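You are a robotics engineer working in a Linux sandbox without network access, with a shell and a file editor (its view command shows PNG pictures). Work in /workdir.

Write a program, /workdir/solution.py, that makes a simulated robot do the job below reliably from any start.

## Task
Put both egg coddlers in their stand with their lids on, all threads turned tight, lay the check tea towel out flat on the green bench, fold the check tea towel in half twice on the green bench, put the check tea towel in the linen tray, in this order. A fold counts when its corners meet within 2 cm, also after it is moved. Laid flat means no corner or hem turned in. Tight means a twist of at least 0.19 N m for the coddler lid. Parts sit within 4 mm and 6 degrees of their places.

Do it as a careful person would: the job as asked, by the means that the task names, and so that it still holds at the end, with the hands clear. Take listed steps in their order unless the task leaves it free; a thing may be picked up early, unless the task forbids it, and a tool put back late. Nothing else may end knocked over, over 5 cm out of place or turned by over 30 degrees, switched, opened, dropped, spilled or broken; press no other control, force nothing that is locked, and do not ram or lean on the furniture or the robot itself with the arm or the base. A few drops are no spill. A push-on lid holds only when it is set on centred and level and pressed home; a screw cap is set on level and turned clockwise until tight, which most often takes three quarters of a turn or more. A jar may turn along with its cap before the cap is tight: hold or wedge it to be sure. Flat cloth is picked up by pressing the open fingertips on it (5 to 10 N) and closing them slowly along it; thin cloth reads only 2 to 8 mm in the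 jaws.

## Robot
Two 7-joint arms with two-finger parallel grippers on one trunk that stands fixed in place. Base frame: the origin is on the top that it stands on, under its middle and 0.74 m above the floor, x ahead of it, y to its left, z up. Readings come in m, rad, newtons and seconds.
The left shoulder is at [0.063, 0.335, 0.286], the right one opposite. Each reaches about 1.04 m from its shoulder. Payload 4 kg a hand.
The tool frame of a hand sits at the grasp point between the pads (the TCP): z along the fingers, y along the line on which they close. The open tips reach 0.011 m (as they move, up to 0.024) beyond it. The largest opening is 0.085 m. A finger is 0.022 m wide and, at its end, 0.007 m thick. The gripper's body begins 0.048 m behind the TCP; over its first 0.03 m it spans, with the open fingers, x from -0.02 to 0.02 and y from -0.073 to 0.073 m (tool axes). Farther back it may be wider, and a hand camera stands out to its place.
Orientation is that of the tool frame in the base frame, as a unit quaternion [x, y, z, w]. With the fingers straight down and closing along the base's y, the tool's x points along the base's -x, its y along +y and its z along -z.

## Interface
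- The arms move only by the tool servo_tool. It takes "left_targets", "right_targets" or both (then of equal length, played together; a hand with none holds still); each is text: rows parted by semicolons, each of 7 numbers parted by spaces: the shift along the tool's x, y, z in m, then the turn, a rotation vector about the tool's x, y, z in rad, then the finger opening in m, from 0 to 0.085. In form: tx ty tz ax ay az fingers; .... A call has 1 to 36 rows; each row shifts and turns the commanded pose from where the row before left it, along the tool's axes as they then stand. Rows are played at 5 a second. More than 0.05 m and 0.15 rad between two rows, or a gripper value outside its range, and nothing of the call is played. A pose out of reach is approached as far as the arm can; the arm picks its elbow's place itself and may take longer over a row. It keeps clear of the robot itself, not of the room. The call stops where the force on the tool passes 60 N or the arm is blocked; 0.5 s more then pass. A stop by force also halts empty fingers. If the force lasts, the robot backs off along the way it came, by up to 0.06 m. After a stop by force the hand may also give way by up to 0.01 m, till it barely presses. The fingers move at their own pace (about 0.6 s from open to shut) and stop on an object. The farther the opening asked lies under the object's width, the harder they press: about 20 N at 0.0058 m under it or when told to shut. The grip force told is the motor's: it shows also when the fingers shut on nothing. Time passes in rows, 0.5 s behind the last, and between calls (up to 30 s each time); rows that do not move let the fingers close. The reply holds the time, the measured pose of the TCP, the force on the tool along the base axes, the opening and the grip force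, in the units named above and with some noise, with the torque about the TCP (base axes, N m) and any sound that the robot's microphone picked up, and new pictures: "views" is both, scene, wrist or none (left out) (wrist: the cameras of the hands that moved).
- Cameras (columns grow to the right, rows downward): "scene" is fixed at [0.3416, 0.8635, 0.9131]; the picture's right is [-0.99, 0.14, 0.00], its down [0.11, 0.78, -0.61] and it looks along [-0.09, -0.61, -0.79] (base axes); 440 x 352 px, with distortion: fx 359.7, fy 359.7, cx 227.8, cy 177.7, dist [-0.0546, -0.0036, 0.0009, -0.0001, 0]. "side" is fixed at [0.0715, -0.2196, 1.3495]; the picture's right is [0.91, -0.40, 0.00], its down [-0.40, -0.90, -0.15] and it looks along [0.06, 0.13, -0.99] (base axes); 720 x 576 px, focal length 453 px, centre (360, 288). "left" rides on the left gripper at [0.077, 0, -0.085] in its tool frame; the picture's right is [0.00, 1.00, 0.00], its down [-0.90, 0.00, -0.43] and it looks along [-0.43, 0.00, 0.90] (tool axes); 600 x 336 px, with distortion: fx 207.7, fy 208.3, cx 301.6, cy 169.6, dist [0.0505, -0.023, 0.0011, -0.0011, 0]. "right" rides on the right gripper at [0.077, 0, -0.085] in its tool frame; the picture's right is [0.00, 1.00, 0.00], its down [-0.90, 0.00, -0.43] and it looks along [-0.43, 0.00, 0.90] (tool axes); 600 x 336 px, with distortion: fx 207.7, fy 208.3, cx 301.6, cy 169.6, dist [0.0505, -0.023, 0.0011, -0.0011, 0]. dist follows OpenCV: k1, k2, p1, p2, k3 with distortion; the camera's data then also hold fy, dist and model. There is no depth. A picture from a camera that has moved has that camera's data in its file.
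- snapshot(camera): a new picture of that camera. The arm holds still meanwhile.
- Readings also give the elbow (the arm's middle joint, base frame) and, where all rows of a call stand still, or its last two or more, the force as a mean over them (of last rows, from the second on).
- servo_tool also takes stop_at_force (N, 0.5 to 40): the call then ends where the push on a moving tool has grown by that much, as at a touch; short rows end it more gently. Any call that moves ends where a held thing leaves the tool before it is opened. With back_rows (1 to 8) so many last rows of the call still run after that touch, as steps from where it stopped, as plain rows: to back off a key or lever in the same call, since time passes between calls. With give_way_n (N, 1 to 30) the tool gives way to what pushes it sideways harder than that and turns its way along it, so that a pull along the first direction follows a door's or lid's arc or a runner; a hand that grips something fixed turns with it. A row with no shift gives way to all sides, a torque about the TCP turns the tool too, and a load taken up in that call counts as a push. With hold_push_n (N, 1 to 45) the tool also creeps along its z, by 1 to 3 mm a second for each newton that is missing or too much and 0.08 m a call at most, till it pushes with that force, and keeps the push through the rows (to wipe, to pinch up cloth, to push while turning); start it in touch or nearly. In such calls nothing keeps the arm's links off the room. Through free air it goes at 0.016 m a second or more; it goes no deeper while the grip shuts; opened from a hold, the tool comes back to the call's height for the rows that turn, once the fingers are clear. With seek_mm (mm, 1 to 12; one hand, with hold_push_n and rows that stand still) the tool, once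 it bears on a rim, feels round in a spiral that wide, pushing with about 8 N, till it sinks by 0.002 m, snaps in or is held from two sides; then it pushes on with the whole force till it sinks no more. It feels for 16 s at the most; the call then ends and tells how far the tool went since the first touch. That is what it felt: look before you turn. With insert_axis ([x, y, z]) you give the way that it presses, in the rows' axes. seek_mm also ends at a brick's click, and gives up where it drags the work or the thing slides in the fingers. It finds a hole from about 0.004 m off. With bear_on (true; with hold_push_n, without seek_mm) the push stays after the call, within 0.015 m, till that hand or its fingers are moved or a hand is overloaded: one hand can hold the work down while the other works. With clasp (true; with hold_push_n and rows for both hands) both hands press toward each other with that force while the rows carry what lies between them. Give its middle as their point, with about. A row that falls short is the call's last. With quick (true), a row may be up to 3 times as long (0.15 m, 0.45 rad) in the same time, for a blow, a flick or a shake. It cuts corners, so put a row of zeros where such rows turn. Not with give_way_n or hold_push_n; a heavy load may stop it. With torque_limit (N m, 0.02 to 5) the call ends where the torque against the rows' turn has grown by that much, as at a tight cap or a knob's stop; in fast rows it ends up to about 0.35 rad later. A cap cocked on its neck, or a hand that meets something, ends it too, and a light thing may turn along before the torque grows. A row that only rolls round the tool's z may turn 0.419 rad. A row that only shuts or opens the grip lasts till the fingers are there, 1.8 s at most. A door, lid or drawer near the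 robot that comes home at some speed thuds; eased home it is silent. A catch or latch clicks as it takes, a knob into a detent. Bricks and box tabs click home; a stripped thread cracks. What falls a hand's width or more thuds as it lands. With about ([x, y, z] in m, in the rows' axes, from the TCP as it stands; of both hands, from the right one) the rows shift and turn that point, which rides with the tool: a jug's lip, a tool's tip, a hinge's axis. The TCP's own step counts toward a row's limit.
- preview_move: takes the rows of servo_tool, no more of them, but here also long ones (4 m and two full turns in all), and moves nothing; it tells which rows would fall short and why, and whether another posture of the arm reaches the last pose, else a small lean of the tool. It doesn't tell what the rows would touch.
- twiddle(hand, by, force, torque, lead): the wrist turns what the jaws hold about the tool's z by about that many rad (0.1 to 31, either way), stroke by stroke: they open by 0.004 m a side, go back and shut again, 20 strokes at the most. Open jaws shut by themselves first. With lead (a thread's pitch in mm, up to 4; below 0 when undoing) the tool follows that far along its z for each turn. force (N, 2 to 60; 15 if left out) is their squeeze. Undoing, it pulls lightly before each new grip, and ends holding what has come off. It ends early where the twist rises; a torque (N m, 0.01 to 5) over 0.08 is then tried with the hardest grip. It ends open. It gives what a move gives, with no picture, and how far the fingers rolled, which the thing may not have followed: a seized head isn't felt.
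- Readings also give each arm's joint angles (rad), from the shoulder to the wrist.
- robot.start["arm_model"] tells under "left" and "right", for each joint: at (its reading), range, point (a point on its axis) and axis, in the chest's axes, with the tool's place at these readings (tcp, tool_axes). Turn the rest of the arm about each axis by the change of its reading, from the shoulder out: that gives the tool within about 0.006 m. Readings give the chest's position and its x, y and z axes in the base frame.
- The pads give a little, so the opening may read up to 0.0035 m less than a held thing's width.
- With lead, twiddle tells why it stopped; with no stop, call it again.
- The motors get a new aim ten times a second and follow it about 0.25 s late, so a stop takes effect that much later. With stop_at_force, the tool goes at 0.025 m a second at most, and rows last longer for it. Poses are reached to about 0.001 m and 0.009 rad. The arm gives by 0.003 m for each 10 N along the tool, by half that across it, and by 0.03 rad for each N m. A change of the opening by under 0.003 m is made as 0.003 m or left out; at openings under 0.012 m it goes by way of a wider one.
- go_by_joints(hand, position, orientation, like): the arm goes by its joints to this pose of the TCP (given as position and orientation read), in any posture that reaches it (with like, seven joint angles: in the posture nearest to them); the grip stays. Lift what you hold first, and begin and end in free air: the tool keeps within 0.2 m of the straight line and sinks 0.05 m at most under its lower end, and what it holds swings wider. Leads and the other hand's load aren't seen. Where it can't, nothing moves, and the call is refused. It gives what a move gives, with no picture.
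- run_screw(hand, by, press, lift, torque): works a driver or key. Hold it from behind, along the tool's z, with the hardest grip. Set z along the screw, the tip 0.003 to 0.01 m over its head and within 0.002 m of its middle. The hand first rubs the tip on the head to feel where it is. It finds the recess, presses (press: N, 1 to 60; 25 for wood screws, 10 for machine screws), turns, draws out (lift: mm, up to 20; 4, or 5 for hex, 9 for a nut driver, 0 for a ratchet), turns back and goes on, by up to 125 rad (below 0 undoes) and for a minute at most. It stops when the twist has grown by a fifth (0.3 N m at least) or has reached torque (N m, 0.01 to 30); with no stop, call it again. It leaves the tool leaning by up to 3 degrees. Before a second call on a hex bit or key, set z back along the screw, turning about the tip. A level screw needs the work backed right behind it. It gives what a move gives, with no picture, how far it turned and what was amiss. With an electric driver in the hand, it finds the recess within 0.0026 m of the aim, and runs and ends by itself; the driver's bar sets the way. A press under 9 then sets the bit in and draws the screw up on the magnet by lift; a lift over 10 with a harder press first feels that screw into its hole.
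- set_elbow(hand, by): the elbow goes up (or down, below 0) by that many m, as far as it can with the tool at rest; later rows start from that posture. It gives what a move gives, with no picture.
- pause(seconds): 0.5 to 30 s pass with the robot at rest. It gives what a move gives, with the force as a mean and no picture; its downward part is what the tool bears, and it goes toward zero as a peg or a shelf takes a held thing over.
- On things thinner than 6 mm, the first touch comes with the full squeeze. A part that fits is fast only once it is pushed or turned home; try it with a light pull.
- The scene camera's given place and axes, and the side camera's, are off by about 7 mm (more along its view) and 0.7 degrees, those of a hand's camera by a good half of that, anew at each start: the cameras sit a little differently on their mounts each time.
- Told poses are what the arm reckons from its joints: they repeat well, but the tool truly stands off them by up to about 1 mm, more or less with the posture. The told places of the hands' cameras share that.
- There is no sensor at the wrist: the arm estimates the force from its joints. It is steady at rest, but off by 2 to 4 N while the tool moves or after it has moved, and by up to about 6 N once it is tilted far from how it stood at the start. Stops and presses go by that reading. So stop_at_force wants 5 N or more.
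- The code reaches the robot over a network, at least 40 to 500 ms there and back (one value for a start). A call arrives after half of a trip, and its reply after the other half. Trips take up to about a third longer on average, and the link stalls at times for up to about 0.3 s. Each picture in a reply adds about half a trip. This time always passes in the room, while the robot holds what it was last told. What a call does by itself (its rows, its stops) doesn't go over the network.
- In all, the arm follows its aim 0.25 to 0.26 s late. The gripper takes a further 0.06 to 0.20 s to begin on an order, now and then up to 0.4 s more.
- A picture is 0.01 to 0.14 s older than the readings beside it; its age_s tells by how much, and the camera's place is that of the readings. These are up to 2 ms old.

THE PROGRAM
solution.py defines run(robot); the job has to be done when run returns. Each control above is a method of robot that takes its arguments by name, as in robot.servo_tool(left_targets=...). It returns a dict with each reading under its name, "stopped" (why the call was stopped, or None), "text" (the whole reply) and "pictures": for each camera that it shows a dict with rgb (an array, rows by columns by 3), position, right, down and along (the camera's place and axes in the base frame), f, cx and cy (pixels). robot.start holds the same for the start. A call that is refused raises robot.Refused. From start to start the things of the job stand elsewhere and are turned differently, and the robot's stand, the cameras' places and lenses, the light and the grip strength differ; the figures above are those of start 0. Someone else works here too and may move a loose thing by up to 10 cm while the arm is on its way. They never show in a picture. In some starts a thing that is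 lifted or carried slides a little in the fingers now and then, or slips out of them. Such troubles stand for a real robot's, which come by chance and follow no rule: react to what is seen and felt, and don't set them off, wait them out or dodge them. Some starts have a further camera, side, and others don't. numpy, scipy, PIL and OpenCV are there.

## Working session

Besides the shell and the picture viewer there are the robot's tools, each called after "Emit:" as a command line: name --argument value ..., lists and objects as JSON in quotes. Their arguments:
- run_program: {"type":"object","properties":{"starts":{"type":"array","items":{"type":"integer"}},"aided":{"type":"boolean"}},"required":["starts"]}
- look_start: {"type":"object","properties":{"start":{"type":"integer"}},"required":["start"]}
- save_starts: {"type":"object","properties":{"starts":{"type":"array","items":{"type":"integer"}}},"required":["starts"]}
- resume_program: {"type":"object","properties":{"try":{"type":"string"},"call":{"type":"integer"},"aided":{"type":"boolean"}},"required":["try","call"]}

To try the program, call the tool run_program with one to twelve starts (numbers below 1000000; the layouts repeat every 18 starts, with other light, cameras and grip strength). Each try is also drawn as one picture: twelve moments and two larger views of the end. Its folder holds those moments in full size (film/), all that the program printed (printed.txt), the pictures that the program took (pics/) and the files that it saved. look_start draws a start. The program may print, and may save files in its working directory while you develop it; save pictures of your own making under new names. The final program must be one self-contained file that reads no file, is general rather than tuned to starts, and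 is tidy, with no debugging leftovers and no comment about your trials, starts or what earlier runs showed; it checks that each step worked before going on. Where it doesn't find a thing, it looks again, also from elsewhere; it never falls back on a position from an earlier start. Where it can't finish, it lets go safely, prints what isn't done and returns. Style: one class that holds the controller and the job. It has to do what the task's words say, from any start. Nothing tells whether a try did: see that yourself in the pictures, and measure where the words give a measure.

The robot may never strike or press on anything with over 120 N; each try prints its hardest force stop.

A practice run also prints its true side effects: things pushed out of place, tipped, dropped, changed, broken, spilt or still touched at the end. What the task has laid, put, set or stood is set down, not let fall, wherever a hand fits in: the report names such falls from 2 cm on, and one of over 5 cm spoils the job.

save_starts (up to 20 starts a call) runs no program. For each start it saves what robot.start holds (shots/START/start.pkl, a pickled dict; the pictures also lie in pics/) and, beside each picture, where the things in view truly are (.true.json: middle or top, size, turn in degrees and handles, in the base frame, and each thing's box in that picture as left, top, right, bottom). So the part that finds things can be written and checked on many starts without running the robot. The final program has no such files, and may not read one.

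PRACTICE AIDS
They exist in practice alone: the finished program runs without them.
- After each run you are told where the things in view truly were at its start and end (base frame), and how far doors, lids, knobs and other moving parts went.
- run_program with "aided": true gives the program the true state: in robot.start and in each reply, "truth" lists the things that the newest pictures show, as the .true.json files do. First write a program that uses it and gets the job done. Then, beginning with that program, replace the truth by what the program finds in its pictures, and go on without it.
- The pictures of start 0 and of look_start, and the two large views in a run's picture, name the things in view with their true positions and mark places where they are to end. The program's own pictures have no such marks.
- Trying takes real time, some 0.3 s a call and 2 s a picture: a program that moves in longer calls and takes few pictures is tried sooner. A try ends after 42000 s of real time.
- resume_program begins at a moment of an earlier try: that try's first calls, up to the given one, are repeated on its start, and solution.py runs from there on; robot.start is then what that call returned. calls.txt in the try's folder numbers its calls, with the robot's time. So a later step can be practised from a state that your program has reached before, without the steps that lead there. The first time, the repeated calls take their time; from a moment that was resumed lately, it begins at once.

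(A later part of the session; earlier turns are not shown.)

```bash
cd /workdir && cat src/40_towel.py dev/x4.py dev/devbase.py dev/data.py dev/show.sh build.sh
```

```text
    # ------------------------------------------------------------------ handling cloth

    def spot(self, ahead, left):
        """A place given from the middle of the area that the flat towel is to cover."""
        return self.area[:2] + ahead * heading(self.area[2]) + left * heading(self.area[2] + np.pi / 2)

    def choose_area(self):
        """Find the place between the arms that leaves most room round the flat towel."""
        rim = np.array([(a * LONG / 2, b * SHORT / 2) for a in np.linspace(-1, 1, 21) for b in np.linspace(-1, 1, 15)
                        if max(abs(a), abs(b)) == 1])
        middles = grid(0.2, 0.42, -0.15, 0.15, 0.005).reshape(-1, 2)
        posts = np.array([MAST[1][:3]] + [(*self.base[hand], 0.06) for hand in HANDS])
        best = -np.inf
        for yaw in np.arange(-0.24, 0.25, 0.06):
            places = middles[:, None] + rim @ [heading(yaw), heading(yaw + np.pi / 2)]
            rooms = [self.inside_bench(places) + 0.012, (norm(places[..., None, :] - posts[:, :2]) - posts[:, 2]).min(-1)]
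            rooms += [self.outside(self.find(kind)[0], places) for kind in ("stand", "tray")]
            merit = np.minimum(np.min(rooms, axis=(0, 2)), 0.035) - 0.03 * abs(yaw) + 0.05 * middles[:, 0]
            merit -= 0.05 * abs(middles[:, 1])
            if merit.max() > best:
                best, self.area = merit.max(), np.r_[middles[np.argmax(merit)], yaw]

    @staticmethod
    def outside(thing, places):
        """How far these places lie outside the stand or the tray."""
        half = abs(SHAPES[thing["kind"]][:, :2]).max(0)
        local = abs((places - thing["at"]) @ np.array([heading(thing["yaw"]), heading(thing["yaw"] + np.pi / 2)]).T)
        return norm(np.maximum(local - half, 0)) + np.minimum((local - half).max(-1), 0)

    @staticmethod
    def touches(place, closing, tilts=(0, -0.25, 0.25, -0.5, 0.5)):
        """Poses in which the tips meet the bench at a place and close along a direction, upright ones first."""
        poses = np.array([(*place, 0.011 * abs(np.sin(tilt)), closing + side * np.pi / 2, tilt)
                          for tilt in tilts for side in (1, -1)])
        poses[:, :3] -= tip_reach(PINCH) * tool_axes(poses)[..., 2]
        return poses

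    def together(self, ways, step=0.03, **options):
        """Move the hands through their poses in step with each other, starting and ending gently."""
        stopped = self.play(self.paced(ways, step, ease=True), **options)
        if stopped:
            raise RuntimeError(f"a move with the towel was stopped: {stopped}")

    def work_fingers(self, hands, openings, **options):
        rows = "; ".join(f"0 0 0 0 0 0 {opening:.4f}" for opening in openings)
        self.grip.update({hand: float(openings[-1]) for hand in hands})
        self.call("servo_tool", **{hand + "_targets": rows for hand in hands}, **options)

    def pinch(self, poses, width=PINCH, push=7, thick=0.003):
        """Press the open tips on the cloth and close them slowly along it. Returns the gaps."""
        grips = {hand: width for hand in poses}
        self.play(self.paced({hand: raised(pose, thick + 0.004) for hand, pose in poses.items()}, 0.02), grips)
        self.work_fingers(poses, np.r_[[width] * 4, np.linspace(width, 0, 9)[1:], 0, 0], hold_push_n=push)
        return {hand: self.gap(hand) for hand in poses}

    def release(self, hands, width=0.02):
        self.work_fingers(hands, np.r_[np.linspace(0.005, width, 3), width])
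        self.play(self.paced({hand: raised(self.pose(hand), 0.07) for hand in hands}, 0.02))

    def reaching(self, hand, place, z, tilt):
        """The pose at a place in which the hand faces away from its arm's base."""
        return np.r_[place, z, bearing(place - self.base[hand]), tilt]

    def trail(self, hand):
        """Let the towel hang from one hand, then draw it out across the area. Its far tip is a corner."""
        side, here = np.sign(self.base[hand][1]), self.pose(hand)
        start, way = self.spot(0.18, -side * 0.12), heading(self.area[2] + side * 2.3)
        hang = np.array([at_height(here, 0.2), self.reaching(hand, here[:2], 0.45, 0.6),
                         self.reaching(hand, start, 0.56, 0.9)])
        hang[:, 3] = here[3] + np.r_[0, wrap(hang[1:, 3] - here[3])]
        self.together({hand: hang}, 0.04)
        lay = np.array([self.reaching(hand, start + along * way, z, tilt)
                        for along, z, tilt in ((0.04, 0.5, 0.7), (0.16, 0.43, 0.4), (0.44, 0.2, -0.1))])
        self.together({hand: lay})

    def abreast(self, stations, apart, yaw=0.0):
        """Poses of both hands, side by side, at stations (ahead, z, tilt) along the area."""
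        ways = {}
        for hand, side in zip(HANDS, (1, -1)):
            ways[hand] = np.array([(*self.spot(ahead, side * apart / 2), z, self.area[2] + side * yaw, tilt)
                                   for ahead, z, tilt in stations])
        return ways

import random
class Experiment(DevJob):
    def towel(s): return s.true('check tea towel')[0]
    def corners(s): return np.array(s.towel()['own_corners'])
    def scene(s,tag):
        r=s.call('snapshot',camera='scene'); s.nsc=getattr(s,'nsc',0)+1
        cv2.imwrite('sc%02d_%s.png'%(s.nsc,tag),r['pictures']['scene']['rgb'][:,:,::-1])
        t=s.towel(); log('[%d] %.0fs'%(s.ncall,s.now['time_s']),tag,np.round(1000*s.corners()).astype(int).tolist(),'open',t.get('lies_open'),'top',t.get('top_z'),'gaps',s.gap('left'),s.gap('right'))
    def peer(s,hand,place,tag,z=0.25):
        yaw=bearing(place-s.base[hand])
        s.travel(hand,s.viewpoints(place,z,yaw,0.3,0.06),grip=OPEN,needed=False); s.look(hand,tag); s.scene(tag)
    def grab(s,spec,tag,**k):
        """spec: hand -> candidate poses"""
        poses={}
        for h,c in spec.items():
            s.travel(h,raised(c,0.06),grip=k.get('width',PINCH),over=0.14); poses[h]=raised(s.pose(h),-0.06)
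            poses[h]=min(c,key=lambda p:norm(p[:3]-poses[h][:3])+abs(wrap(p[3]-poses[h][3]))+abs(p[4]-poses[h][4]))
        g=s.pinch(poses,**k)
        log('  pinch',tag,k,{h:(g[h],s.pose(h),s.now[h+'_wrist_force'][2]) for h in g})
        return g
    def one(s,hand,corner,inward,tag,thick=0.003):
        for d,across in s.v['tips']:
            c=s.touches(corner[:2]+d*heading(inward),inward+across*np.pi/2)
            if s.grab({hand:c},'%s %s %s'%(tag,d,across),thick=thick)[hand]>0.0008: return d
            s.release([hand],0.035); s.scene('missed'); corner=min(s.corners(),key=lambda c:norm(c-corner))
        raise RuntimeError('no pinch')
    def together(s,ways,step=0.03,**o):
        for _ in range(2):
            try: return Job.together(s,ways,step,**o)
            except RuntimeError as e:
                log('  TROUBLE',s.gap('left'),s.gap('right'))
                ways={h:np.atleast_2d(w)[-1:] for h,w in ways.items()}
        raise RuntimeError('stopped')
    def main(s):
        s.v=v=dict(tips=random.choice([[(0.035,1),(0.045,1),(0.055,1)],[(0.035,0),(0.045,0),(0.055,1)]]),
                   hem=random.choice([(0.013,0.028),(0.018,0.033)]),open=random.choice([0.02,0.035]),width2=random.choice([0.035,0.05]),push2=random.choice([7,10]),edge=random.choice([0,1]))
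        log(v)
        for h in reversed(HANDS): s.unwind(h,s.rest(h))
        s.scene('start'); b=s.true('green bench')[0]['top']; s.bench=dict(back=b[0]-.34,front=b[0]+.34,right=b[1]-.59,left=b[1]+.59)
        for h in HANDS: s.look(h,'heap')
        K={'egg coddler':'jar','coddler lid':'lid','coddler stand':'stand','dry tray':'tray'}
        s.things=[dict(kind=K[t['name']],at=np.array((t.get('centre') or t['top'])[:2]),z=0.0,yaw=np.radians(t['yaw']+90)) for t in s.truth if t['name'] in K]
        s.choose_area(); log('area',s.area)
        a,o=('left','right') if s.area[1]<0.02 else ('right','left'); side=1 if a=='left' else -1
        c=s.corners(); mid=np.array(s.towel()['centre']); first=3
        s.one(a,c[3],bearing(mid-c[3]),'heap',0.01)
        for _ in range(3):
            s.trail(a); s.peer(o,s.spot(0.1,-side*0.06),'kite')
            c=s.corners(); held=np.argmax(c[:,2]); here=s.pose(a); far=np.argmax(norm(c[:,:2]-here[:2]))
            log('  kite d %.3f off %.3f'%(norm(c[far,:2]-here[:2]),norm(c[held]-here[:3]-0.02*tool_axes(here)[:,2])))
            if norm(c[held]-here[:3])<0.08: break
            s.release([a]); s.park(o); s.one(a,c[far],bearing(here[:2]-c[far,:2]),'tip')
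        s.one(o,c[far],bearing(here[:2]-c[far,:2]),'tip')
        w=s.abreast([(0.1,0.25,0.1)],0.36,-0.4); s.together(w)
        s.together(s.abreast([(0.25,0.33,0.45)],0.41,-0.4)); s.scene('diag_hang')
        s.together(s.abreast([(0.2,0.28,0.3),(0.12,0.22,0.1),(-0.03,0.12,-0.1)],0.41,-0.4)); s.scene('diag')
        s.release([o]); s.peer(o,s.spot(0.14,0),'diag_laid',0.22)
        c=s.corners(); B=held^1; inward=bearing((c[held]-c[B])[:2]/0.3+(c[far]-c[B])[:2]/0.4)
        s.one(o,c[B],inward,'B')
        s.together(s.abreast([(0.08,0.25,0.1)],0.22,-0.4))
        s.together(s.abreast([(0.02,0.4,0.05),(-0.07,0.455,0.0)],0.23,-0.4)); s.scene('hang')
        s.together(s.abreast([(-0.04,0.405,0.0),(0.05,0.34,0.0),(0.18,0.2,0.0),(0.18,0.11,0),(0.14,0.045,0)],0.23,-0.4))
        s.release(HANDS); s.park(o); s.peer(a,s.spot(0,0),'laid_away')
        def hem_pinch(tag):
            c=s.corners(); near=sorted([c[i] for i in min(((0,1),(2,3)),key=lambda ij:c[list(ij),0].mean())],key=lambda p:-p[1])
            u=(near[0]-near[1])[:2]; L=norm(u); u/=L; n=np.array([u[1],-u[0]]); d,e=v['hem']
            g=s.grab({h:s.touches(p[:2]+d*n-k*e*u,bearing(u))[1::2] for h,p,k in zip(HANDS,near,(1,-1))},tag)
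            return g,L
        g,L=hem_pinch('hem')
        apart=SHORT-2*v['hem'][1]-PINCH+0.002
        s.together(s.abreast([(0.03,0.2,0),(0.15,0.4,0.4),(0.28,0.44,0.7)],apart)); s.scene('hang2')
        end=-LONG/2+v['hem'][0]
        s.together(s.abreast([(0.27,0.33,0.5),(0.1,0.2,0.1),(end+0.09,0.07,-0.3),(end+0.012,0.031,-0.45)],apart)); s.scene('down')
        s.release(HANDS,v['open']); s.park(o); s.peer(a,s.spot(0,0),'flat',0.3)
        # fold 1
        c=s.corners()[:,:2]; ends=sorted([(c[1]+c[2])/2,(c[0]+c[3])/2],key=lambda p:-p[1]); u=ends[0]-ends[1]; L=norm(u); u/=L
        s.grab({'left':s.touches(ends[0]-0.02*u,bearing(u)-np.pi/2)[1::2],'right':s.touches(ends[1]+0.02*u,bearing(u)-np.pi/2)[::2]},'fold1')
        s.together(s.abreast([(0,0.1,0),(0.05,0.22,0),(0.19,0.245,0)],L-0.04,-np.pi/2)); s.scene('hang3')
        s.together(s.abreast([(0.17,0.21,0),(0.08,0.14,0),(-0.02,0.06,0),(-0.06,0.032,0)],L-0.04,-np.pi/2))
        s.release(HANDS,0.014); s.park(o); s.peer(a,s.spot(0.04,0),'fold1',0.25)
        # fold 2
        c=s.corners()[:,:2]; p,q=(c[1]+c[2])/2,(c[0]+c[3])/2; u=(p-q)/norm(p-q)*np.sign(p[1]-q[1]); n=np.array([u[1],-u[0]]); m=(p+q)/2
        far,near=m-0.022*n,m-0.172*n; yaw=bearing(n)
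        s.park(a)
        s.grab({'right':s.touches(near,yaw+np.pi/2,(-0.1,-0.25))[::2],'left':s.touches(far,yaw+np.pi/2,(-0.1,-0.25))[1::2]},'fold2',width=v['width2'],push=v['push2'],thick=0.005)
        P={h:s.pose(h) for h in HANDS}; mv=lambda L:{h:np.array([P[h]+np.r_[y*u,z,0,0] for y,z in L]) for h in HANDS}
        s.together(mv([(0,0.08),(0.03,0.16),(0.12,0.175)])); s.scene('hang4')
        s.together(mv([(0.10,0.14),(0.04,0.09),(-0.03,0.03),(-0.06,0.006)]))
        s.release(HANDS,0.016); s.park('left'); s.peer('right',s.spot(0.04,0),'fold2',0.22)
        # tray
        c=s.corners()[:,:2]; edge=(P['left'][:2]+P['right'][:2])/2-0.06*u
        s.grab({'right':s.touches(edge+(0.008 if v['edge'] else 0.025)*u,bearing(u))[1::2]},'pad',width=0.045,push=v['push2'],thick=0.01)
        t=s.find('tray')[0]; ty=t['yaw']-np.pi*round(t['yaw']/np.pi); w=heading(ty+np.pi/2); here=s.pose('right')
        T=lambda y,z:np.r_[t['at']+y*w,z,ty,-0.2 if norm(t['at']-s.base['right'])<0.27 else 0]
        s.together({'right':np.array([raised(here,0.1)+np.r_[-0.04*u,0,0,0],T(0.16,0.2),T(0.08,0.2)])}); s.scene('hang5')
        s.together({'right':np.array([T(0.06,0.15),T(0,0.1),T(-0.06,0.04)])})
        s.release(['right'],0.02); s.peer('right',t['at'],'tray',0.22)

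# ======================= DEV =======================
import builtins, pickle, traceback
np.set_printoptions(precision=4, suppress=True, linewidth=200)
_log=open('log.txt','w')
def log(*a): builtins.print(*a,file=_log,flush=True)
def print(*a): log('PRINT',*a); builtins.print(*[str(x)[:90] for x in a])
class DevJob(Job):
    def __init__(s,robot):
        s.truth=robot.start.get('truth'); s.npic=0; s.ncall=0
        Job.__init__(s,robot)
        s.layout=None
    def call(s,control,**a):
        r=Job.call(s,control,**a); s.ncall+=1
        if r.get('truth'):
            names={t['name'] for t in r['truth']}
            s.truth=r['truth']+[t for t in (s.truth or []) if t['name'] not in names]
        if r.get('stopped'): log('  [%d] stopped:'%s.ncall,r['stopped'][:110])
        return r
    def true(s,name): return [t for t in s.truth or [] if t['name']==name]
    def look(s,hand,tag=''):
        p=Job.look(s,hand); s.npic+=1
        q={k:v for k,v in p.items() if k in('rgb','position','right','down','along','f','fy','cx','cy','dist','hand','gap','angles','gaps')}
        q['truth']=s.truth; q['tag']=tag; q['pose']=s.pose(hand); q['call']=s.ncall
        pickle.dump(q,open('look%03d.pkl'%s.npic,'wb')); return p
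    def note(s,tag,hand='left'):
        r=s.now; p=s.pose(hand); extra=''
        if s.truth and s.true('egg coddler'):
            a,b=[min(s.true(n),key=lambda t:norm(np.array(t['centre'][:2])-p[:2])) for n in('egg coddler','coddler lid')]
            extra='jar %s %s lid %s tilt %s rel %d'%(a['centre'],a.get('tilt'),b['centre'],b.get('tilt'),(a['yaw']-b['yaw'])%360)
        log('[%d] %.0fs'%(s.ncall,r['time_s']),tag,p,'gap',r[hand+'_finger_gap'],r[hand+'_grip_force'],'F',r[hand+'_wrist_force'],'Mz',r[hand+'_moment'][2],extra)
    def errors(s,things):
        out=[]
        for t in things:
            n={'jar':'egg coddler','coddler':'egg coddler','lid':'coddler lid','stand':'coddler stand','tray':'dry tray'}[t['kind']]
            c=[np.array((u.get('centre') or u['top'])[:2]) for u in s.true(n)]
            if c: out.append('%s %s (%.2f)'%(t['kind'],np.round(1000*min((t['at']-x for x in c),key=norm),1),t.get('score',0)))
        return ' '.join(out)
    def locate(s,thing,picture,*a):
        try: Job.locate(s,thing,picture,*a)
        finally: log('  [%d] locate pic %d'%(s.ncall,s.npic),s.errors([dict(thing,score=s.fit(dict(thing),[picture]))]))
    def sort_out(s,pictures):
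        Job.sort_out(s,pictures); log('[%d] survey'%s.ncall,s.bench,s.errors(s.things))
    def calibrate(s,pictures):
        Job.calibrate(s,pictures); log('calibrated',len(pictures),s.mount[pictures[0]['hand']]*1000)
    def main(s): pass
def run(robot):
    job=Experiment(robot)
    try: job.main()
    except Exception: log(traceback.format_exc()); builtins.print('FAILED',traceback.format_exc()[-200:])
import pickle,glob,sys,numpy as np,cv2
sys.path.insert(0,'/workdir/dev')
def looks(run): return [pickle.load(open(f,'rb')) for f in sorted(glob.glob(f'/workdir/runs/{run}/look*.pkl'))]
def sheet(ims,cols,path='/workdir/view/a.png',scale=1,labels=None):
    ims=[cv2.resize(np.ascontiguousarray(i if i.ndim==3 else np.dstack([i]*3)),None,fx=scale,fy=scale,interpolation=cv2.INTER_CUBIC if scale>1 else cv2.INTER_AREA) for i in ims]
    for k,i in enumerate(ims):
        t=str(labels[k] if labels else k); cv2.putText(i,t,(4,16),0,0.5,(0,0,0),3); cv2.putText(i,t,(4,16),0,0.5,(255,255,0),1)
    H=max(i.shape[0] for i in ims); W=max(i.shape[1] for i in ims)
    ims=[cv2.copyMakeBorder(i,0,H-i.shape[0],0,W-i.shape[1],cv2.BORDER_CONSTANT) for i in ims]
    while len(ims)%cols: ims.append(np.zeros_like(ims[0]))
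    cv2.imwrite(path,np.vstack([np.hstack(ims[i:i+cols]) for i in range(0,len(ims),cols)])[:,:,::-1])
#!/bin/bash
# show.sh run_dir pattern before after
grep -E -B${3:-4} -A${4:-0} -m${5:-1} "$2" /workdir/runs/$1/log.txt | sed 's/{.*}//; s/(left hand): the force on the tool changed.*/touch/; s/  */ /g' | cut -c1-210
#!/bin/bash
# build.sh [dev files...] : concatenates src/*.py (and dev overrides) into solution.py
cd /workdir; cat src/*.py "$@" > solution.py
```

```bash
cd /workdir && for s in 72 73 76 80; do echo "== $s"; cut -c1-220 runs/012_start$s/log.txt | grep -v '^ *[0-9.]* *servo' | head -60; done; ls runs/012_start72
```

```text
== 72
{'tips': [(0.035, 1), (0.045, 1), (0.055, 1)], 'hem': (0.018, 0.033), 'open': 0.035, 'width2': 0.035, 'push2': 10, 'edge': 0}
[3] 16s start [[331, 69, 3], [247, 47, 1], [262, 1, 34], [377, -112, 1]] open 0.24 top 0.055 gaps 0.0853 0.0853
area [ 0.35  -0.035  0.   ]
  pinch heap 0.035 1 {'thick': 0.01} {'left': (0.0043, array([ 0.3521, -0.0889,  0.0267, -0.7339, -0.0007]), 6.9)}
[13] 47s kite [[333, -20, 1], [444, 12, 1], [327, 87, 1], [241, 112, 111]] open 0.26 top 0.19 gaps 0.0024 0.0853
  kite d 0.261 off 0.090
  pinch tip 0.035 1 {'thick': 0.003} {'left': (0.0024, array([ 0.4177,  0.0334,  0.028 , -0.6555,  0.0075]), 6.3)}
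[24] 80s kite [[219, 127, 97], [266, 66, 48], [417, -100, 13], [384, 5, 4]] open 0.29 top 0.19 gaps 0.0024 0.0853
  kite d 0.326 off 0.096
  pinch tip 0.035 1 {'thick': 0.003} {'left': (0.0024, array([ 0.3983, -0.0726,  0.0263, -0.9917,  0.0072]), 7.7)}
[35] 112s kite [[447, -110, 1], [355, 82, 1], [253, 160, 186], [320, 80, 4]] open 0.29 top 0.195 gaps 0.0024 0.0853
  kite d 0.352 off 0.023
  pinch tip 0.035 1 {'thick': 0.003} {'right': (0.0105, array([ 0.4262, -0.0814,  0.026 , -0.938 ,  0.0036]), 7.3)}
[41] 129s diag_hang [[633, -222, 332], [631, -83, 60], [621, 162, 328], [633, 44, 64]] open 0.2 top 0.332 gaps 0.0024 0.0111
[43] 134s diag [[348, -224, 108], [493, -64, 5], [337, 162, 108], [490, 48, 4]] open 0.46 top 0.116 gaps 0.0024 0.0111
[48] 140s diag_laid [[265, -273, 3], [492, -58, 5], [337, 162, 108], [494, 56, 4]] open 0.54 top 0.116 gaps 0.0024 0.0848
  pinch B 0.035 1 {'thick': 0.003} {'right': (0.0032, array([ 0.4659,  0.0452,  0.0269,  0.4053, -0.2407]), 7.0)}
[54] 161s hang [[331, -101, 15], [279, 187, 92], [299, 73, 443], [305, -150, 442]] open 0.13 top 0.448 gaps 0.0024 0.0016
[61] 176s laid_away [[339, -114, 2], [352, 126, 5], [499, 114, 31], [534, -168, 18]] open 0.6 top 0.031 gaps 0.0853 0.0853
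  pinch hem {} {'left': (0.0043, array([ 0.3691,  0.0894,  0.0257, -0.054 ,  0.0061]), 6.9), 'right': (0.0016, array([ 0.3599, -0.0796,  0.0257, -0.048 ,  0.0059]), 6.1)}
[67] 200s hang2 [[622, -151, 318], [624, 62, 318], [668, 73, 105], [710, -166, 133]] open 0.12 top 0.436 gaps 0.0024 0.0016
  [68] stopped: stopped in row 10 (right hand): the held thing left the tool; the commanded pose is now the measured one
  TROUBLE 0.0019 0.0
[70] 209s down [[340, 119, 2], [194, 88, 1], [485, 64, 15], [544, 35, 4]] open 0.31 top 0.034 gaps 0.0019 0.0
[76] 221s flat [[340, 119, 1], [195, 88, 1], [485, 64, 15], [544, 35, 3]] open 0.31 top 0.036 gaps 0.0853 0.0853
Traceback (most recent call last):
  File "solution.py", line 1089, in run
    try: job.main()
         ~~~~~~~~^^
  File "solution.py", line 1167, in main
    s.grab({'left':s.touches(ends[0]-0.02*u,bearing(u)-np.pi/2)[1::2],'right':s.touches(ends[1]+0.02*u,bearing(u)-np.pi/2)[::2]},'fold1')
    ~~~~~~^^^^^^^^^^^^^^^^^^^^^^^^^^^^^^^^^^^^^^^^^^^^^^^^^^^^^^^^^^^^^^^^^^^^^^^^^^^^^^^^^^^^^^^^^^^^^^^^^^^^^^^^^^^^^^^^^^^^^^^^^^^^^^^
  File "solution.py", line 1106, in grab
    s.travel(h,raised(c,0.06),grip=k.get('width',PINCH),over=0.14); poses[h]=raised(s.pose(h),-0.06)
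    ~~~~~~~~^^^^^^^^^^^^^^^^^^^^^^^^^^^^^^^^^^^^^^^^^^^^^^^^^^^^^^
  File "solution.py", line 366, in travel
    raise RuntimeError(f"the {hand} hand finds no free way")
RuntimeError: the right hand finds no free way

== 73
{'tips': [(0.035, 0), (0.045, 0), (0.055, 1)], 'hem': (0.013, 0.028), 'open': 0.035, 'width2': 0.035, 'push2': 10, 'edge': 0}
[3] 16s start [[380, 70, 4], [291, 74, 1], [296, 3, 59], [435, -127, 1]] open 0.27 top 0.063 gaps 0.0853 0.0853
area [ 0.3   -0.055  0.   ]
  pinch heap 0.035 0 {'thick': 0.01} {'left': (0.0028, array([ 0.4084, -0.106 ,  0.0256, -2.268 ,  0.0025]), 6.2)}
[13] 47s kite [[323, 10, 1], [493, -88, 3], [326, 43, 4], [203, 159, 165]] open 0.34 top 0.188 gaps 0.0024 0.0853
  kite d 0.391 off 0.026
  pinch tip 0.035 0 {'thick': 0.003} {'right': (0.0024, array([ 0.4668, -0.0662,  0.0254,  0.9067,  0.0036]), 7.3)}
[19] 65s diag_hang [[515, -143, 64], [573, -263, 295], [563, -84, 213], [582, 155, 301]] open 0.28 top 0.334 gaps 0.0024 0.0024
[21] 70s diag [[394, -146, 1], [273, -271, 78], [237, -84, 34], [284, 164, 80]] open 0.35 top 0.107 gaps 0.0024 0.0024
[26] 75s diag_laid [[392, -143, 1], [298, -286, 1], [240, -76, 23], [284, 165, 81]] open 0.37 top 0.107 gaps 0.0024 0.0848
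  pinch B 0.035 0 {'thick': 0.003} {'right': (0.002, array([ 0.2661, -0.0509,  0.0267, -0.8056, -0.0016]), 7.2)}
[32] 96s hang [[240, -154, 120], [302, -130, 206], [194, -146, 304], [247, 70, 414]] open 0.15 top 0.448 gaps 0.0028 0.002
[39] 111s laid_away [[363, -161, 3], [520, -112, 1], [441, -120, 14], [474, 62, 1]] open 0.21 top 0.067 gaps 0.0853 0.0853
Traceback (most recent call last):
  File "solution.py", line 1089, in run
    try: job.main()
         ~~~~~~~~^^
  File "solution.py", line 1159, in main
    g,L=hem_pinch('hem')
        ~~~~~~~~~^^^^^^^
  File "solution.py", line 1157, in hem_pinch
    g=s.grab({h:s.touches(p[:2]+d*n-k*e*u,bearing(u))[1::2] for h,p,k in zip(HANDS,near,(1,-1))},tag)
  File "solution.py", line 1106, in grab
    s.travel(h,raised(c,0.06),grip=k.get('width',PINCH),over=0.14); poses[h]=raised(s.pose(h),-0.06)
    ~~~~~~~~^^^^^^^^^^^^^^^^^^^^^^^^^^^^^^^^^^^^^^^^^^^^^^^^^^^^^^
  File "solution.py", line 366, in travel
    raise RuntimeError(f"the {hand} hand finds no free way")
RuntimeError: the right hand finds no free way

== 76
{'tips': [(0.035, 0), (0.045, 0), (0.055, 1)], 'hem': (0.013, 0.028), 'open': 0.035, 'width2': 0.05, 'push2': 7, 'edge': 1}
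[3] 16s start [[336, -7, 2], [250, 0, 1], [272, -75, 41], [369, -230, 1]] open 0.26 top 0.059 gaps 0.0853 0.0853
area [ 0.3   -0.055  0.   ]
  pinch heap 0.035 0 {'thick': 0.01} {'left': (0.006, array([ 0.3497, -0.203 ,  0.0281,  0.6708, -0.2538]), 6.4)}
[13] 48s kite [[299, -96, 1], [511, -89, 1], [240, 124, 1], [188, 141, 156]] open 0.39 top 0.182 gaps 0.0025 0.0853
  kite d 0.404 off 0.026
  pinch tip 0.035 0 {'thick': 0.003} {'right': (0.0027, array([ 0.4831, -0.0664,  0.0266,  0.938 ,  0.0071]), 6.6)}
[19] 67s diag_hang [[511, -169, 136], [575, -257, 291], [551, 24, 48], [571, 127, 303]] open 0.27 top 0.336 gaps 0.0025 0.0027
[21] 72s diag [[321, -164, 1], [272, -264, 73], [417, 17, 1], [272, 136, 82]] open 0.34 top 0.106 gaps 0.0025 0.0027
[26] 78s diag_laid [[314, -154, 1], [277, -287, 1], [419, 22, 1], [273, 137, 80]] open 0.37 top 0.103 gaps 0.0025 0.0853
  pinch B 0.035 0 {'thick': 0.003} {'right': (0.0013, array([ 0.3896,  0.0051,  0.0269, -1.1391, -0.2457]), 5.7)}
[32] 100s hang [[237, 6, 45], [315, 72, 1], [171, 101, 153], [244, 57, 412]] open 0.12 top 0.44 gaps 0.0025 0.0005
[39] 116s laid_away [[250, -13, 1], [315, 71, 1], [302, 78, 31], [453, 47, 17]] open 0.26 top 0.043 gaps 0.0853 0.0853
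Traceback (most recent call last):
  File "solution.py", line 1089, in run
    try: job.main()
         ~~~~~~~~^^
  File "solution.py", line 1159, in main
    g,L=hem_pinch('hem')
        ~~~~~~~~~^^^^^^^
  File "solution.py", line 1157, in hem_pinch
    g=s.grab({h:s.touches(p[:2]+d*n-k*e*u,bearing(u))[1::2] for h,p,k in zip(HANDS,near,(1,-1))},tag)
  File "solution.py", line 1106, in grab
    s.travel(h,raised(c,0.06),grip=k.get('width',PINCH),over=0.14); poses[h]=raised(s.pose(h),-0.06)
    ~~~~~~~~^^^^^^^^^^^^^^^^^^^^^^^^^^^^^^^^^^^^^^^^^^^^^^^^^^^^^^
  File "solution.py", line 366, in travel
    raise RuntimeError(f"the {hand} hand finds no free way")
RuntimeError: the right hand finds no free way

== 80
{'tips': [(0.035, 0), (0.045, 0), (0.055, 1)], 'hem': (0.013, 0.028), 'open': 0.035, 'width2': 0.05, 'push2': 7, 'edge': 1}
[3] 15s start [[386, 178, 3], [307, 142, 1], [237, 3, 3], [506, -45, 1]] open 0.31 top 0.058 gaps 0.0851 0.0851
area [0.355 0.04  0.   ]
  pinch heap 0.035 0 {'thick': 0.01} {'right': (0.0028, array([ 0.4789, -0.0234,  0.0258, -2.217 , -0.0018]), 7.6)}
[14] 52s kite [[370, -39, 1], [554, 45, 4], [301, -33, 2], [226, -167, 160]] open 0.29 top 0.188 gaps 0.0851 0.0028
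  kite d 0.377 off 0.027
  pinch tip 0.035 0 {'thick': 0.003} {'left': (0.0011, array([ 0.5262,  0.024 ,  0.0272, -0.9676,  0.0037]), 6.8)}
[20] 67s diag_hang [[618, 127, 65], [603, 287, 267], [526, 10, 127], [607, -147, 291]] open 0.2 top 0.321 gaps 0.0003 0.0028
[22] 72s diag [[477, 96, 1], [316, 283, 43], [365, 43, 1], [305, -151, 88]] open 0.34 top 0.108 gaps 0.0003 0.0028
[27] 78s diag_laid [[474, 90, 1], [282, 234, 34], [372, 22, 1], [308, -156, 81]] open 0.38 top 0.109 gaps 0.0848 0.0028
  pinch B 0.035 0 {'thick': 0.003} {'left': (0.0003, array([0.3373, 0.0165, 0.0273, 1.7109, 0.003 ]), 7.8)}
[33] 92s missed [[475, 84, 1], [282, 228, 29], [377, 18, 1], [308, -156, 81]] open 0.38 top 0.109 gaps 0.0353 0.0028
  pinch B 0.045 0 {'thick': 0.003} {'left': (0.0039, array([ 0.3333,  0.0108,  0.0273,  1.7152, -0.0041]), 6.8)}
  [37] stopped: stopped in row 6 (left hand): the held thing left the tool; the commanded pose is now the measured one
  TROUBLE 0.0 0.0028
[40] 114s hang [[211, -139, 56], [416, -83, 3], [290, -41, 162], [274, -64, 413]] open 0.13 top 0.441 gaps 0.0 0.0028
[47] 128s laid_away [[262, -120, 1], [416, -88, 1], [456, -65, 4], [498, -73, 23]] open 0.23 top 0.046 gaps 0.0851 0.0848
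Traceback (most recent call last):
  File "solution.py", line 1089, in run
    try: job.main()
         ~~~~~~~~^^
  File "solution.py", line 1159, in main
    g,L=hem_pinch('hem')
        ~~~~~~~~~^^^^^^^
  File "solution.py", line 1157, in hem_pinch
    g=s.grab({h:s.touches(p[:2]+d*n-k*e*u,bearing(u))[1::2] for h,p,k in zip(HANDS,near,(1,-1))},tag)
  File "solution.py", line 1106, in grab
    s.travel(h,raised(c,0.06),grip=k.get('width',PINCH),over=0.14); poses[h]=raised(s.pose(h),-0.06)
    ~~~~~~~~^^^^^^^^^^^^^^^^^^^^^^^^^^^^^^^^^^^^^^^^^^^^^^^^^^^^^^
  File "solution.py", line 366, in travel
    raise RuntimeError(f"the {hand} hand finds no free way")
RuntimeError: the left hand finds no free way

calls.txt
film
film.png
log.txt
look001.pkl
look002.pkl
look003.pkl
look004.pkl
look005.pkl
look006.pkl
look007.pkl
look008.pkl
pics
printed.txt
sc01_start.png
sc02_kite.png
sc03_kite.png
sc04_kite.png
sc05_diag_hang.png
sc06_diag.png
sc07_diag_laid.png
sc08_hang.png
sc09_laid_away.png
sc10_hang2.png
sc11_down.png
sc12_flat.png
solution.py
```

```bash
cd /workdir && for s in 81 82 87 90; do echo "== $s"; cut -c1-200 runs/012_start$s/log.txt | grep -v '^  File\|^    \|Traceback' | head -60; done; cat tile.py; python3 tile.py a 4 0.9 runs/012_start72/sc*.png; ls view | head
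```

```text
== 81
{'tips': [(0.035, 1), (0.045, 1), (0.055, 1)], 'hem': (0.013, 0.028), 'open': 0.035, 'width2': 0.05, 'push2': 10, 'edge': 0}
[3] 16s start [[392, 99, 5], [311, 126, 1], [293, 44, 52], [392, -85, 1]] open 0.25 top 0.069 gaps 0.0851 0.0851
area [0.35 0.   0.  ]
  pinch heap 0.035 1 {'thick': 0.01} {'left': (0.0065, array([ 0.3732, -0.057 ,  0.0275, -0.9649,  0.0117]), 5.8)}
[13] 44s kite [[322, 114, 3], [364, 42, 3], [297, 152, 4], [277, 216, 158]] open 0.27 top 0.202 gaps 0.0029 0.0851
  kite d 0.209 off 0.048
  pinch tip 0.035 1 {'thick': 0.003} {'right': (0.0029, array([ 0.3449,  0.0681,  0.0267, -0.9066, -0.2511]), 6.8)}
[19] 66s diag_hang [[638, -22, 98], [637, -200, 307], [635, 91, 80], [653, 214, 310]] open 0.18 top 0.326 gaps 0.0029 0.0007
[21] 71s diag [[466, 0, 1], [343, -206, 81], [477, 112, 3], [359, 221, 81]] open 0.36 top 0.12 gaps 0.0029 0.0007
[26] 78s diag_laid [[458, 17, 1], [276, -101, 38], [481, 136, 3], [360, 221, 82]] open 0.35 top 0.12 gaps 0.0029 0.0851
RuntimeError: the right hand finds no free way

== 82
{'tips': [(0.035, 0), (0.045, 0), (0.055, 1)], 'hem': (0.018, 0.033), 'open': 0.02, 'width2': 0.035, 'push2': 10, 'edge': 1}
[3] 16s start [[391, 74, 5], [307, 96, 1], [277, 44, 22], [369, -128, 1]] open 0.27 top 0.059 gaps 0.0852 0.0852
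area [ 0.37 -0.09  0.  ]
  pinch heap 0.035 0 {'thick': 0.01} {'left': (0.0096, array([ 0.354 , -0.098 ,  0.0276,  0.4827,  0.0025]), 7.1)}
[13] 48s kite [[343, -118, 1], [500, -81, 1], [299, 103, 1], [249, 109, 149]] open 0.37 top 0.192 gaps 0.0029 0.0852
  kite d 0.314 off 0.034
  pinch tip 0.035 0 {'thick': 0.003} {'right': (0.0048, array([ 0.4737, -0.0582,  0.0264,  0.8844,  0.0028]), 7.5)}
[19] 71s diag_hang [[571, -228, 213], [690, -310, 193], [629, 19, 41], [632, 77, 310]] open 0.18 top 0.325 gaps 0.0029 0.0024
[21] 76s diag [[252, -222, 50], [448, -281, 3], [495, 73, 4], [343, 85, 97]] open 0.49 top 0.114 gaps 0.0053 0.0036
[26] 84s diag_laid [[286, 183, 10], [237, 107, 8], [518, 116, 3], [339, 100, 77]] open 0.3 top 0.113 gaps 0.0024 0.0852
RuntimeError: the right hand finds no free way

== 87
{'tips': [(0.035, 0), (0.045, 0), (0.055, 1)], 'hem': (0.018, 0.033), 'open': 0.02, 'width2': 0.035, 'push2': 7, 'edge': 0}
[3] 15s start [[315, 77, 12], [246, 32, 1], [254, -6, 1], [437, -108, 1]] open 0.23 top 0.057 gaps 0.0853 0.0853
area [ 0.35 -0.06  0.  ]
  pinch heap 0.035 0 {'thick': 0.01} {'left': (0.002, array([ 0.4093, -0.0897,  0.0257, -2.1534,  0.0003]), 7.0)}
[13] 47s kite [[361, 60, 1], [420, -176, 4], [348, 39, 5], [244, 161, 159]] open 0.33 top 0.185 gaps 0.002 0.0853
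  kite d 0.372 off 0.026
  pinch tip 0.035 0 {'thick': 0.003} {'right': (0.002, array([ 0.403 , -0.1453,  0.0258,  0.5157,  0.0059]), 6.5)}
[19] 65s diag_hang [[566, -153, 68], [626, -279, 287], [732, 36, 86], [621, 152, 292]] open 0.41 top 0.325 gaps 0.002 0.002
[21] 70s diag [[442, -148, 1], [323, -286, 74], [539, 23, 1], [322, 161, 79]] open 0.54 top 0.108 gaps 0.002 0.002
[26] 76s diag_laid [[441, -139, 1], [272, -304, 4], [540, 30, 1], [321, 161, 79]] open 0.58 top 0.107 gaps 0.002 0.0848
  pinch B 0.035 0 {'thick': 0.003} {'right': (0.0005, array([ 0.5073,  0.0216,  0.0257, -1.2898,  0.0032]), 7.0)}
[32] 94s missed [[442, -139, 1], [276, -303, 4], [542, 37, 1], [321, 161, 79]] open 0.58 top 0.107 gaps 0.002 0.0348
  pinch B 0.045 0 {'thick': 0.003} {'right': (0.0, array([ 0.4994,  0.0255,  0.0255, -1.2986,  0.002 ]), 6.9)}
[38] 110s missed [[442, -139, 1], [276, -303, 4], [545, 37, 1], [321, 161, 79]] open 0.58 top 0.107 gaps 0.002 0.0348
  pinch B 0.055 1 {'thick': 0.003} {'right': (0.002, array([0.4929, 0.0232, 0.0257, 0.279 , 0.0017]), 7.6)}
[44] 127s hang [[232, 44, 50], [312, -232, 74], [333, -163, 427], [284, 69, 414]] open 0.16 top 0.44 gaps 0.002 0.002
[51] 143s laid_away [[267, 51, 6], [331, -242, 1], [545, -186, 32], [510, 78, 2]] open 0.56 top 0.041 gaps 0.0848 0.0853
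  pinch hem {} {'left': (0.002, array([ 0.2914,  0.0224,  0.0258,  0.2165, -0.0002]), 6.4), 'right': (0.0, array([ 0.3419, -0.2058,  0.0258,  0.2125,  0.0018]), 7.1)}
  [56] stopped: stopped in row 15 (left hand): the held thing left the tool; the commanded pose is now the measured one
  TROUBLE 0.0008 0.0
[58] 169s hang2 [[389, 148, 1], [278, -99, 5], [518, -181, 17], [498, 104, 1]] open 0.39 top 0.053 gaps 0.0008 0.0
[60] 176s down [[389, 148, 1], [278, -99, 5], [518, -181, 17], [498, 104, 1]] open 0.39 top 0.053 gaps 0.0008 0.0
[66] 186s flat [[389, 148, 1], [278, -99, 5], [518, -181, 17], [498, 104, 1]] open 0.39 top 0.053 gaps 0.0853 0.0848
  pinch fold1 {} {'left': (0.0032, array([ 0.4408,  0.1055,  0.0259, -1.7421,  0.0023]), 7.5), 'right': (0.002, array([ 0.3998, -0.1243,  0.0272,  1.3984,  0.2474]), 6.9)}
[72] 218s hang3 [[529, 83, 167], [523, -212, 88], [555, -94, 1], [533, 66, 175]] open 0.15 top 0.233 gaps 0.0027 0.002
[79] 233s fold1 [[310, 90, 1], [414, -209, 1], [540, -104, 5], [332, 71, 1]] open 0.4 top 0.043 gaps 0.0853 0.0853
  pinch fold2 {'width': 0.035, 'push': 7, 'thick': 0.005} {'right': (0.0, array([ 0.2546, -0.1337,  0.0248, -2.5587, -0.1031]), 7.0), 'left': (0.0035, array([ 0.3829, -0.05  ,  0.0278,  0.5874, -0.095
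[86] 262s hang4 [[341, 128, 1], [366, -172, 8], [381, 50, 20], [285, 54, 39]] open 0.21 top 0.191 gaps 0.0027 0.0
[95] 288s fold2 [[334, 117, 1], [363, -188, 9], [432, 22, 1], [344, 8, 15]] open 0.25 top 0.06 gaps 0.0853 0.0848
  pinch pad {'width': 0.045, 'push': 7, 'thick': 0.01} {'right': (0.0047, array([ 0.3382, -0.1212,  0.0264,  0.5802,  0.0002]), 6.4)}
[100] 310s hang5 [[274, -214, 1], [269, -361, 122], [248, -166, 1], [266, -252, 14]] open 0.24 top 0.187 gaps 0.0853 0.0027
[107] 320s tray [[278, -266, 1], [283, -514, 7], [235, -189, 1], [237, -295, 25]] open 0.32 top 0.062 gaps 0.0853 0.02
== 90
{'tips': [(0.035, 0), (0.045, 0), (0.055, 1)], 'hem': (0.018, 0.033), 'open': 0.02, 'width2': 0.05, 'push2': 7, 'edge': 0}
[3] 16s start [[331, 69, 3], [247, 47, 1], [262, 1, 34], [377, -112, 1]] open 0.24 top 0.055 gaps 0.085 0.085
area [ 0.35  -0.035  0.   ]
  pinch heap 0.035 0 {'thick': 0.01} {'left': (0.0027, array([ 0.3522, -0.0889,  0.0268, -2.3037, -0.001 ]), 6.7)}
[13] 49s kite [[303, 163, 1], [413, -16, 4], [343, 93, 2], [292, 132, 118]] open 0.26 top 0.199 gaps 0.0023 0.085
  kite d 0.259 off 0.095
  pinch tip 0.035 0 {'thick': 0.003} {'left': (0.0023, array([ 0.3903,  0.0085,  0.0253, -2.3899, -0.0001]), 7.4)}
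[24] 82s kite [[388, 82, 14], [242, 188, 160], [339, -7, 1], [509, -76, 9]] open 0.43 top 0.187 gaps 0.0023 0.085
  kite d 0.368 off 0.024
  pinch tip 0.035 0 {'thick': 0.003} {'right': (0.0023, array([ 0.4848, -0.0514,  0.0259,  0.8316,  0.0002]), 7.4)}
[30] 98s diag_hang [[636, -86, 301], [618, 177, 293], [610, -137, 83], [620, -261, 300]] open 0.35 top 0.327 gaps 0.0023 0.002
[32] 103s diag [[351, -94, 70], [319, 185, 80], [422, -125, 2], [324, -267, 88]] open 0.42 top 0.114 gaps 0.0023 0.002
[37] 109s diag_laid [[351, -77, 35], [319, 185, 80], [413, -102, 2], [254, -235, 6]] open 0.42 top 0.107 gaps 0.0023 0.085
  pinch B 0.035 0 {'thick': 0.003} {'right': (0.0008, array([ 0.3306, -0.0483,  0.0275, -2.5069, -0.0044]), 7.8)}
[43] 131s missed [[352, -69, 9], [319, 185, 80], [410, -92, 1], [245, -215, 6]] open 0.42 top 0.107 gaps 0.0023 0.0351
  pinch B 0.045 0 {'thick': 0.003} {'right': (0.0023, array([ 0.3262, -0.0319,  0.0273, -2.5088,  0.0019]), 8.7)}
[49] 150s hang [[403, -101, 82], [374, 136, 148], [411, -93, 1], [268, -196, 6]] open 0.28 top 0.175 gaps 0.0023 0.002
[60] 174s laid_away [[407, -104, 34], [374, 137, 1], [411, -93, 1], [268, -197, 6]] open 0.32 top 0.074 gaps 0.085 0.085
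RuntimeError: the right hand finds no free way

import sys, cv2, numpy as np, os
# usage: tile.py out cols scale files...
out,cols,scale=sys.argv[1],int(sys.argv[2]),float(sys.argv[3])
ims=[]
for f in sys.argv[4:]:
    im=cv2.imread(f); im=cv2.resize(im,None,fx=scale,fy=scale,interpolation=cv2.INTER_CUBIC if scale>1 else cv2.INTER_AREA)
    cv2.putText(im,os.path.basename(f)[:-4],(4,16),0,0.5,(0,0,0),3); cv2.putText(im,os.path.basename(f)[:-4],(4,16),0,0.5,(0,255,255),1); ims.append(im)
H=max(i.shape[0] for i in ims); W=max(i.shape[1] for i in ims)
ims=[cv2.copyMakeBorder(i,0,H-i.shape[0],0,W-i.shape[1],cv2.BORDER_CONSTANT) for i in ims]
while len(ims)%cols: ims.append(np.zeros_like(ims[0]))
cv2.imwrite(out,np.vstack([np.hstack(ims[i:i+cols]) for i in range(0,len(ims),cols)]))
a.png
b.png
scenes0.png
scenes1.png
sides0.png
sides1.pngTraceback (most recent call last):
  File "/workdir/tile.py", line 11, in <module>
    cv2.imwrite(out,np.vstack([np.hstack(ims[i:i+cols]) for i in range(0,len(ims),cols)]))
    ~~~~~~~~~~~^^^^^^^^^^^^^^^^^^^^^^^^^^^^^^^^^^^^^^^^^^^^^^^^^^^^^^^^^^^^^^^^^^^^^^^^^^^
cv2.error: OpenCV(4.12.0) /io/opencv/modules/imgcodecs/src/loadsave.cpp:1051: error: (-2:Unspecified error) could not find a writer for the specified extension in function 'imwrite_'
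```

```bash
cd /workdir && python3 tile.py view/a.png 4 1 runs/012_start72/sc*.png; python3 tile.py view/b.png 4 1 runs/012_start87/sc*.png
```

```text
(no output)
```

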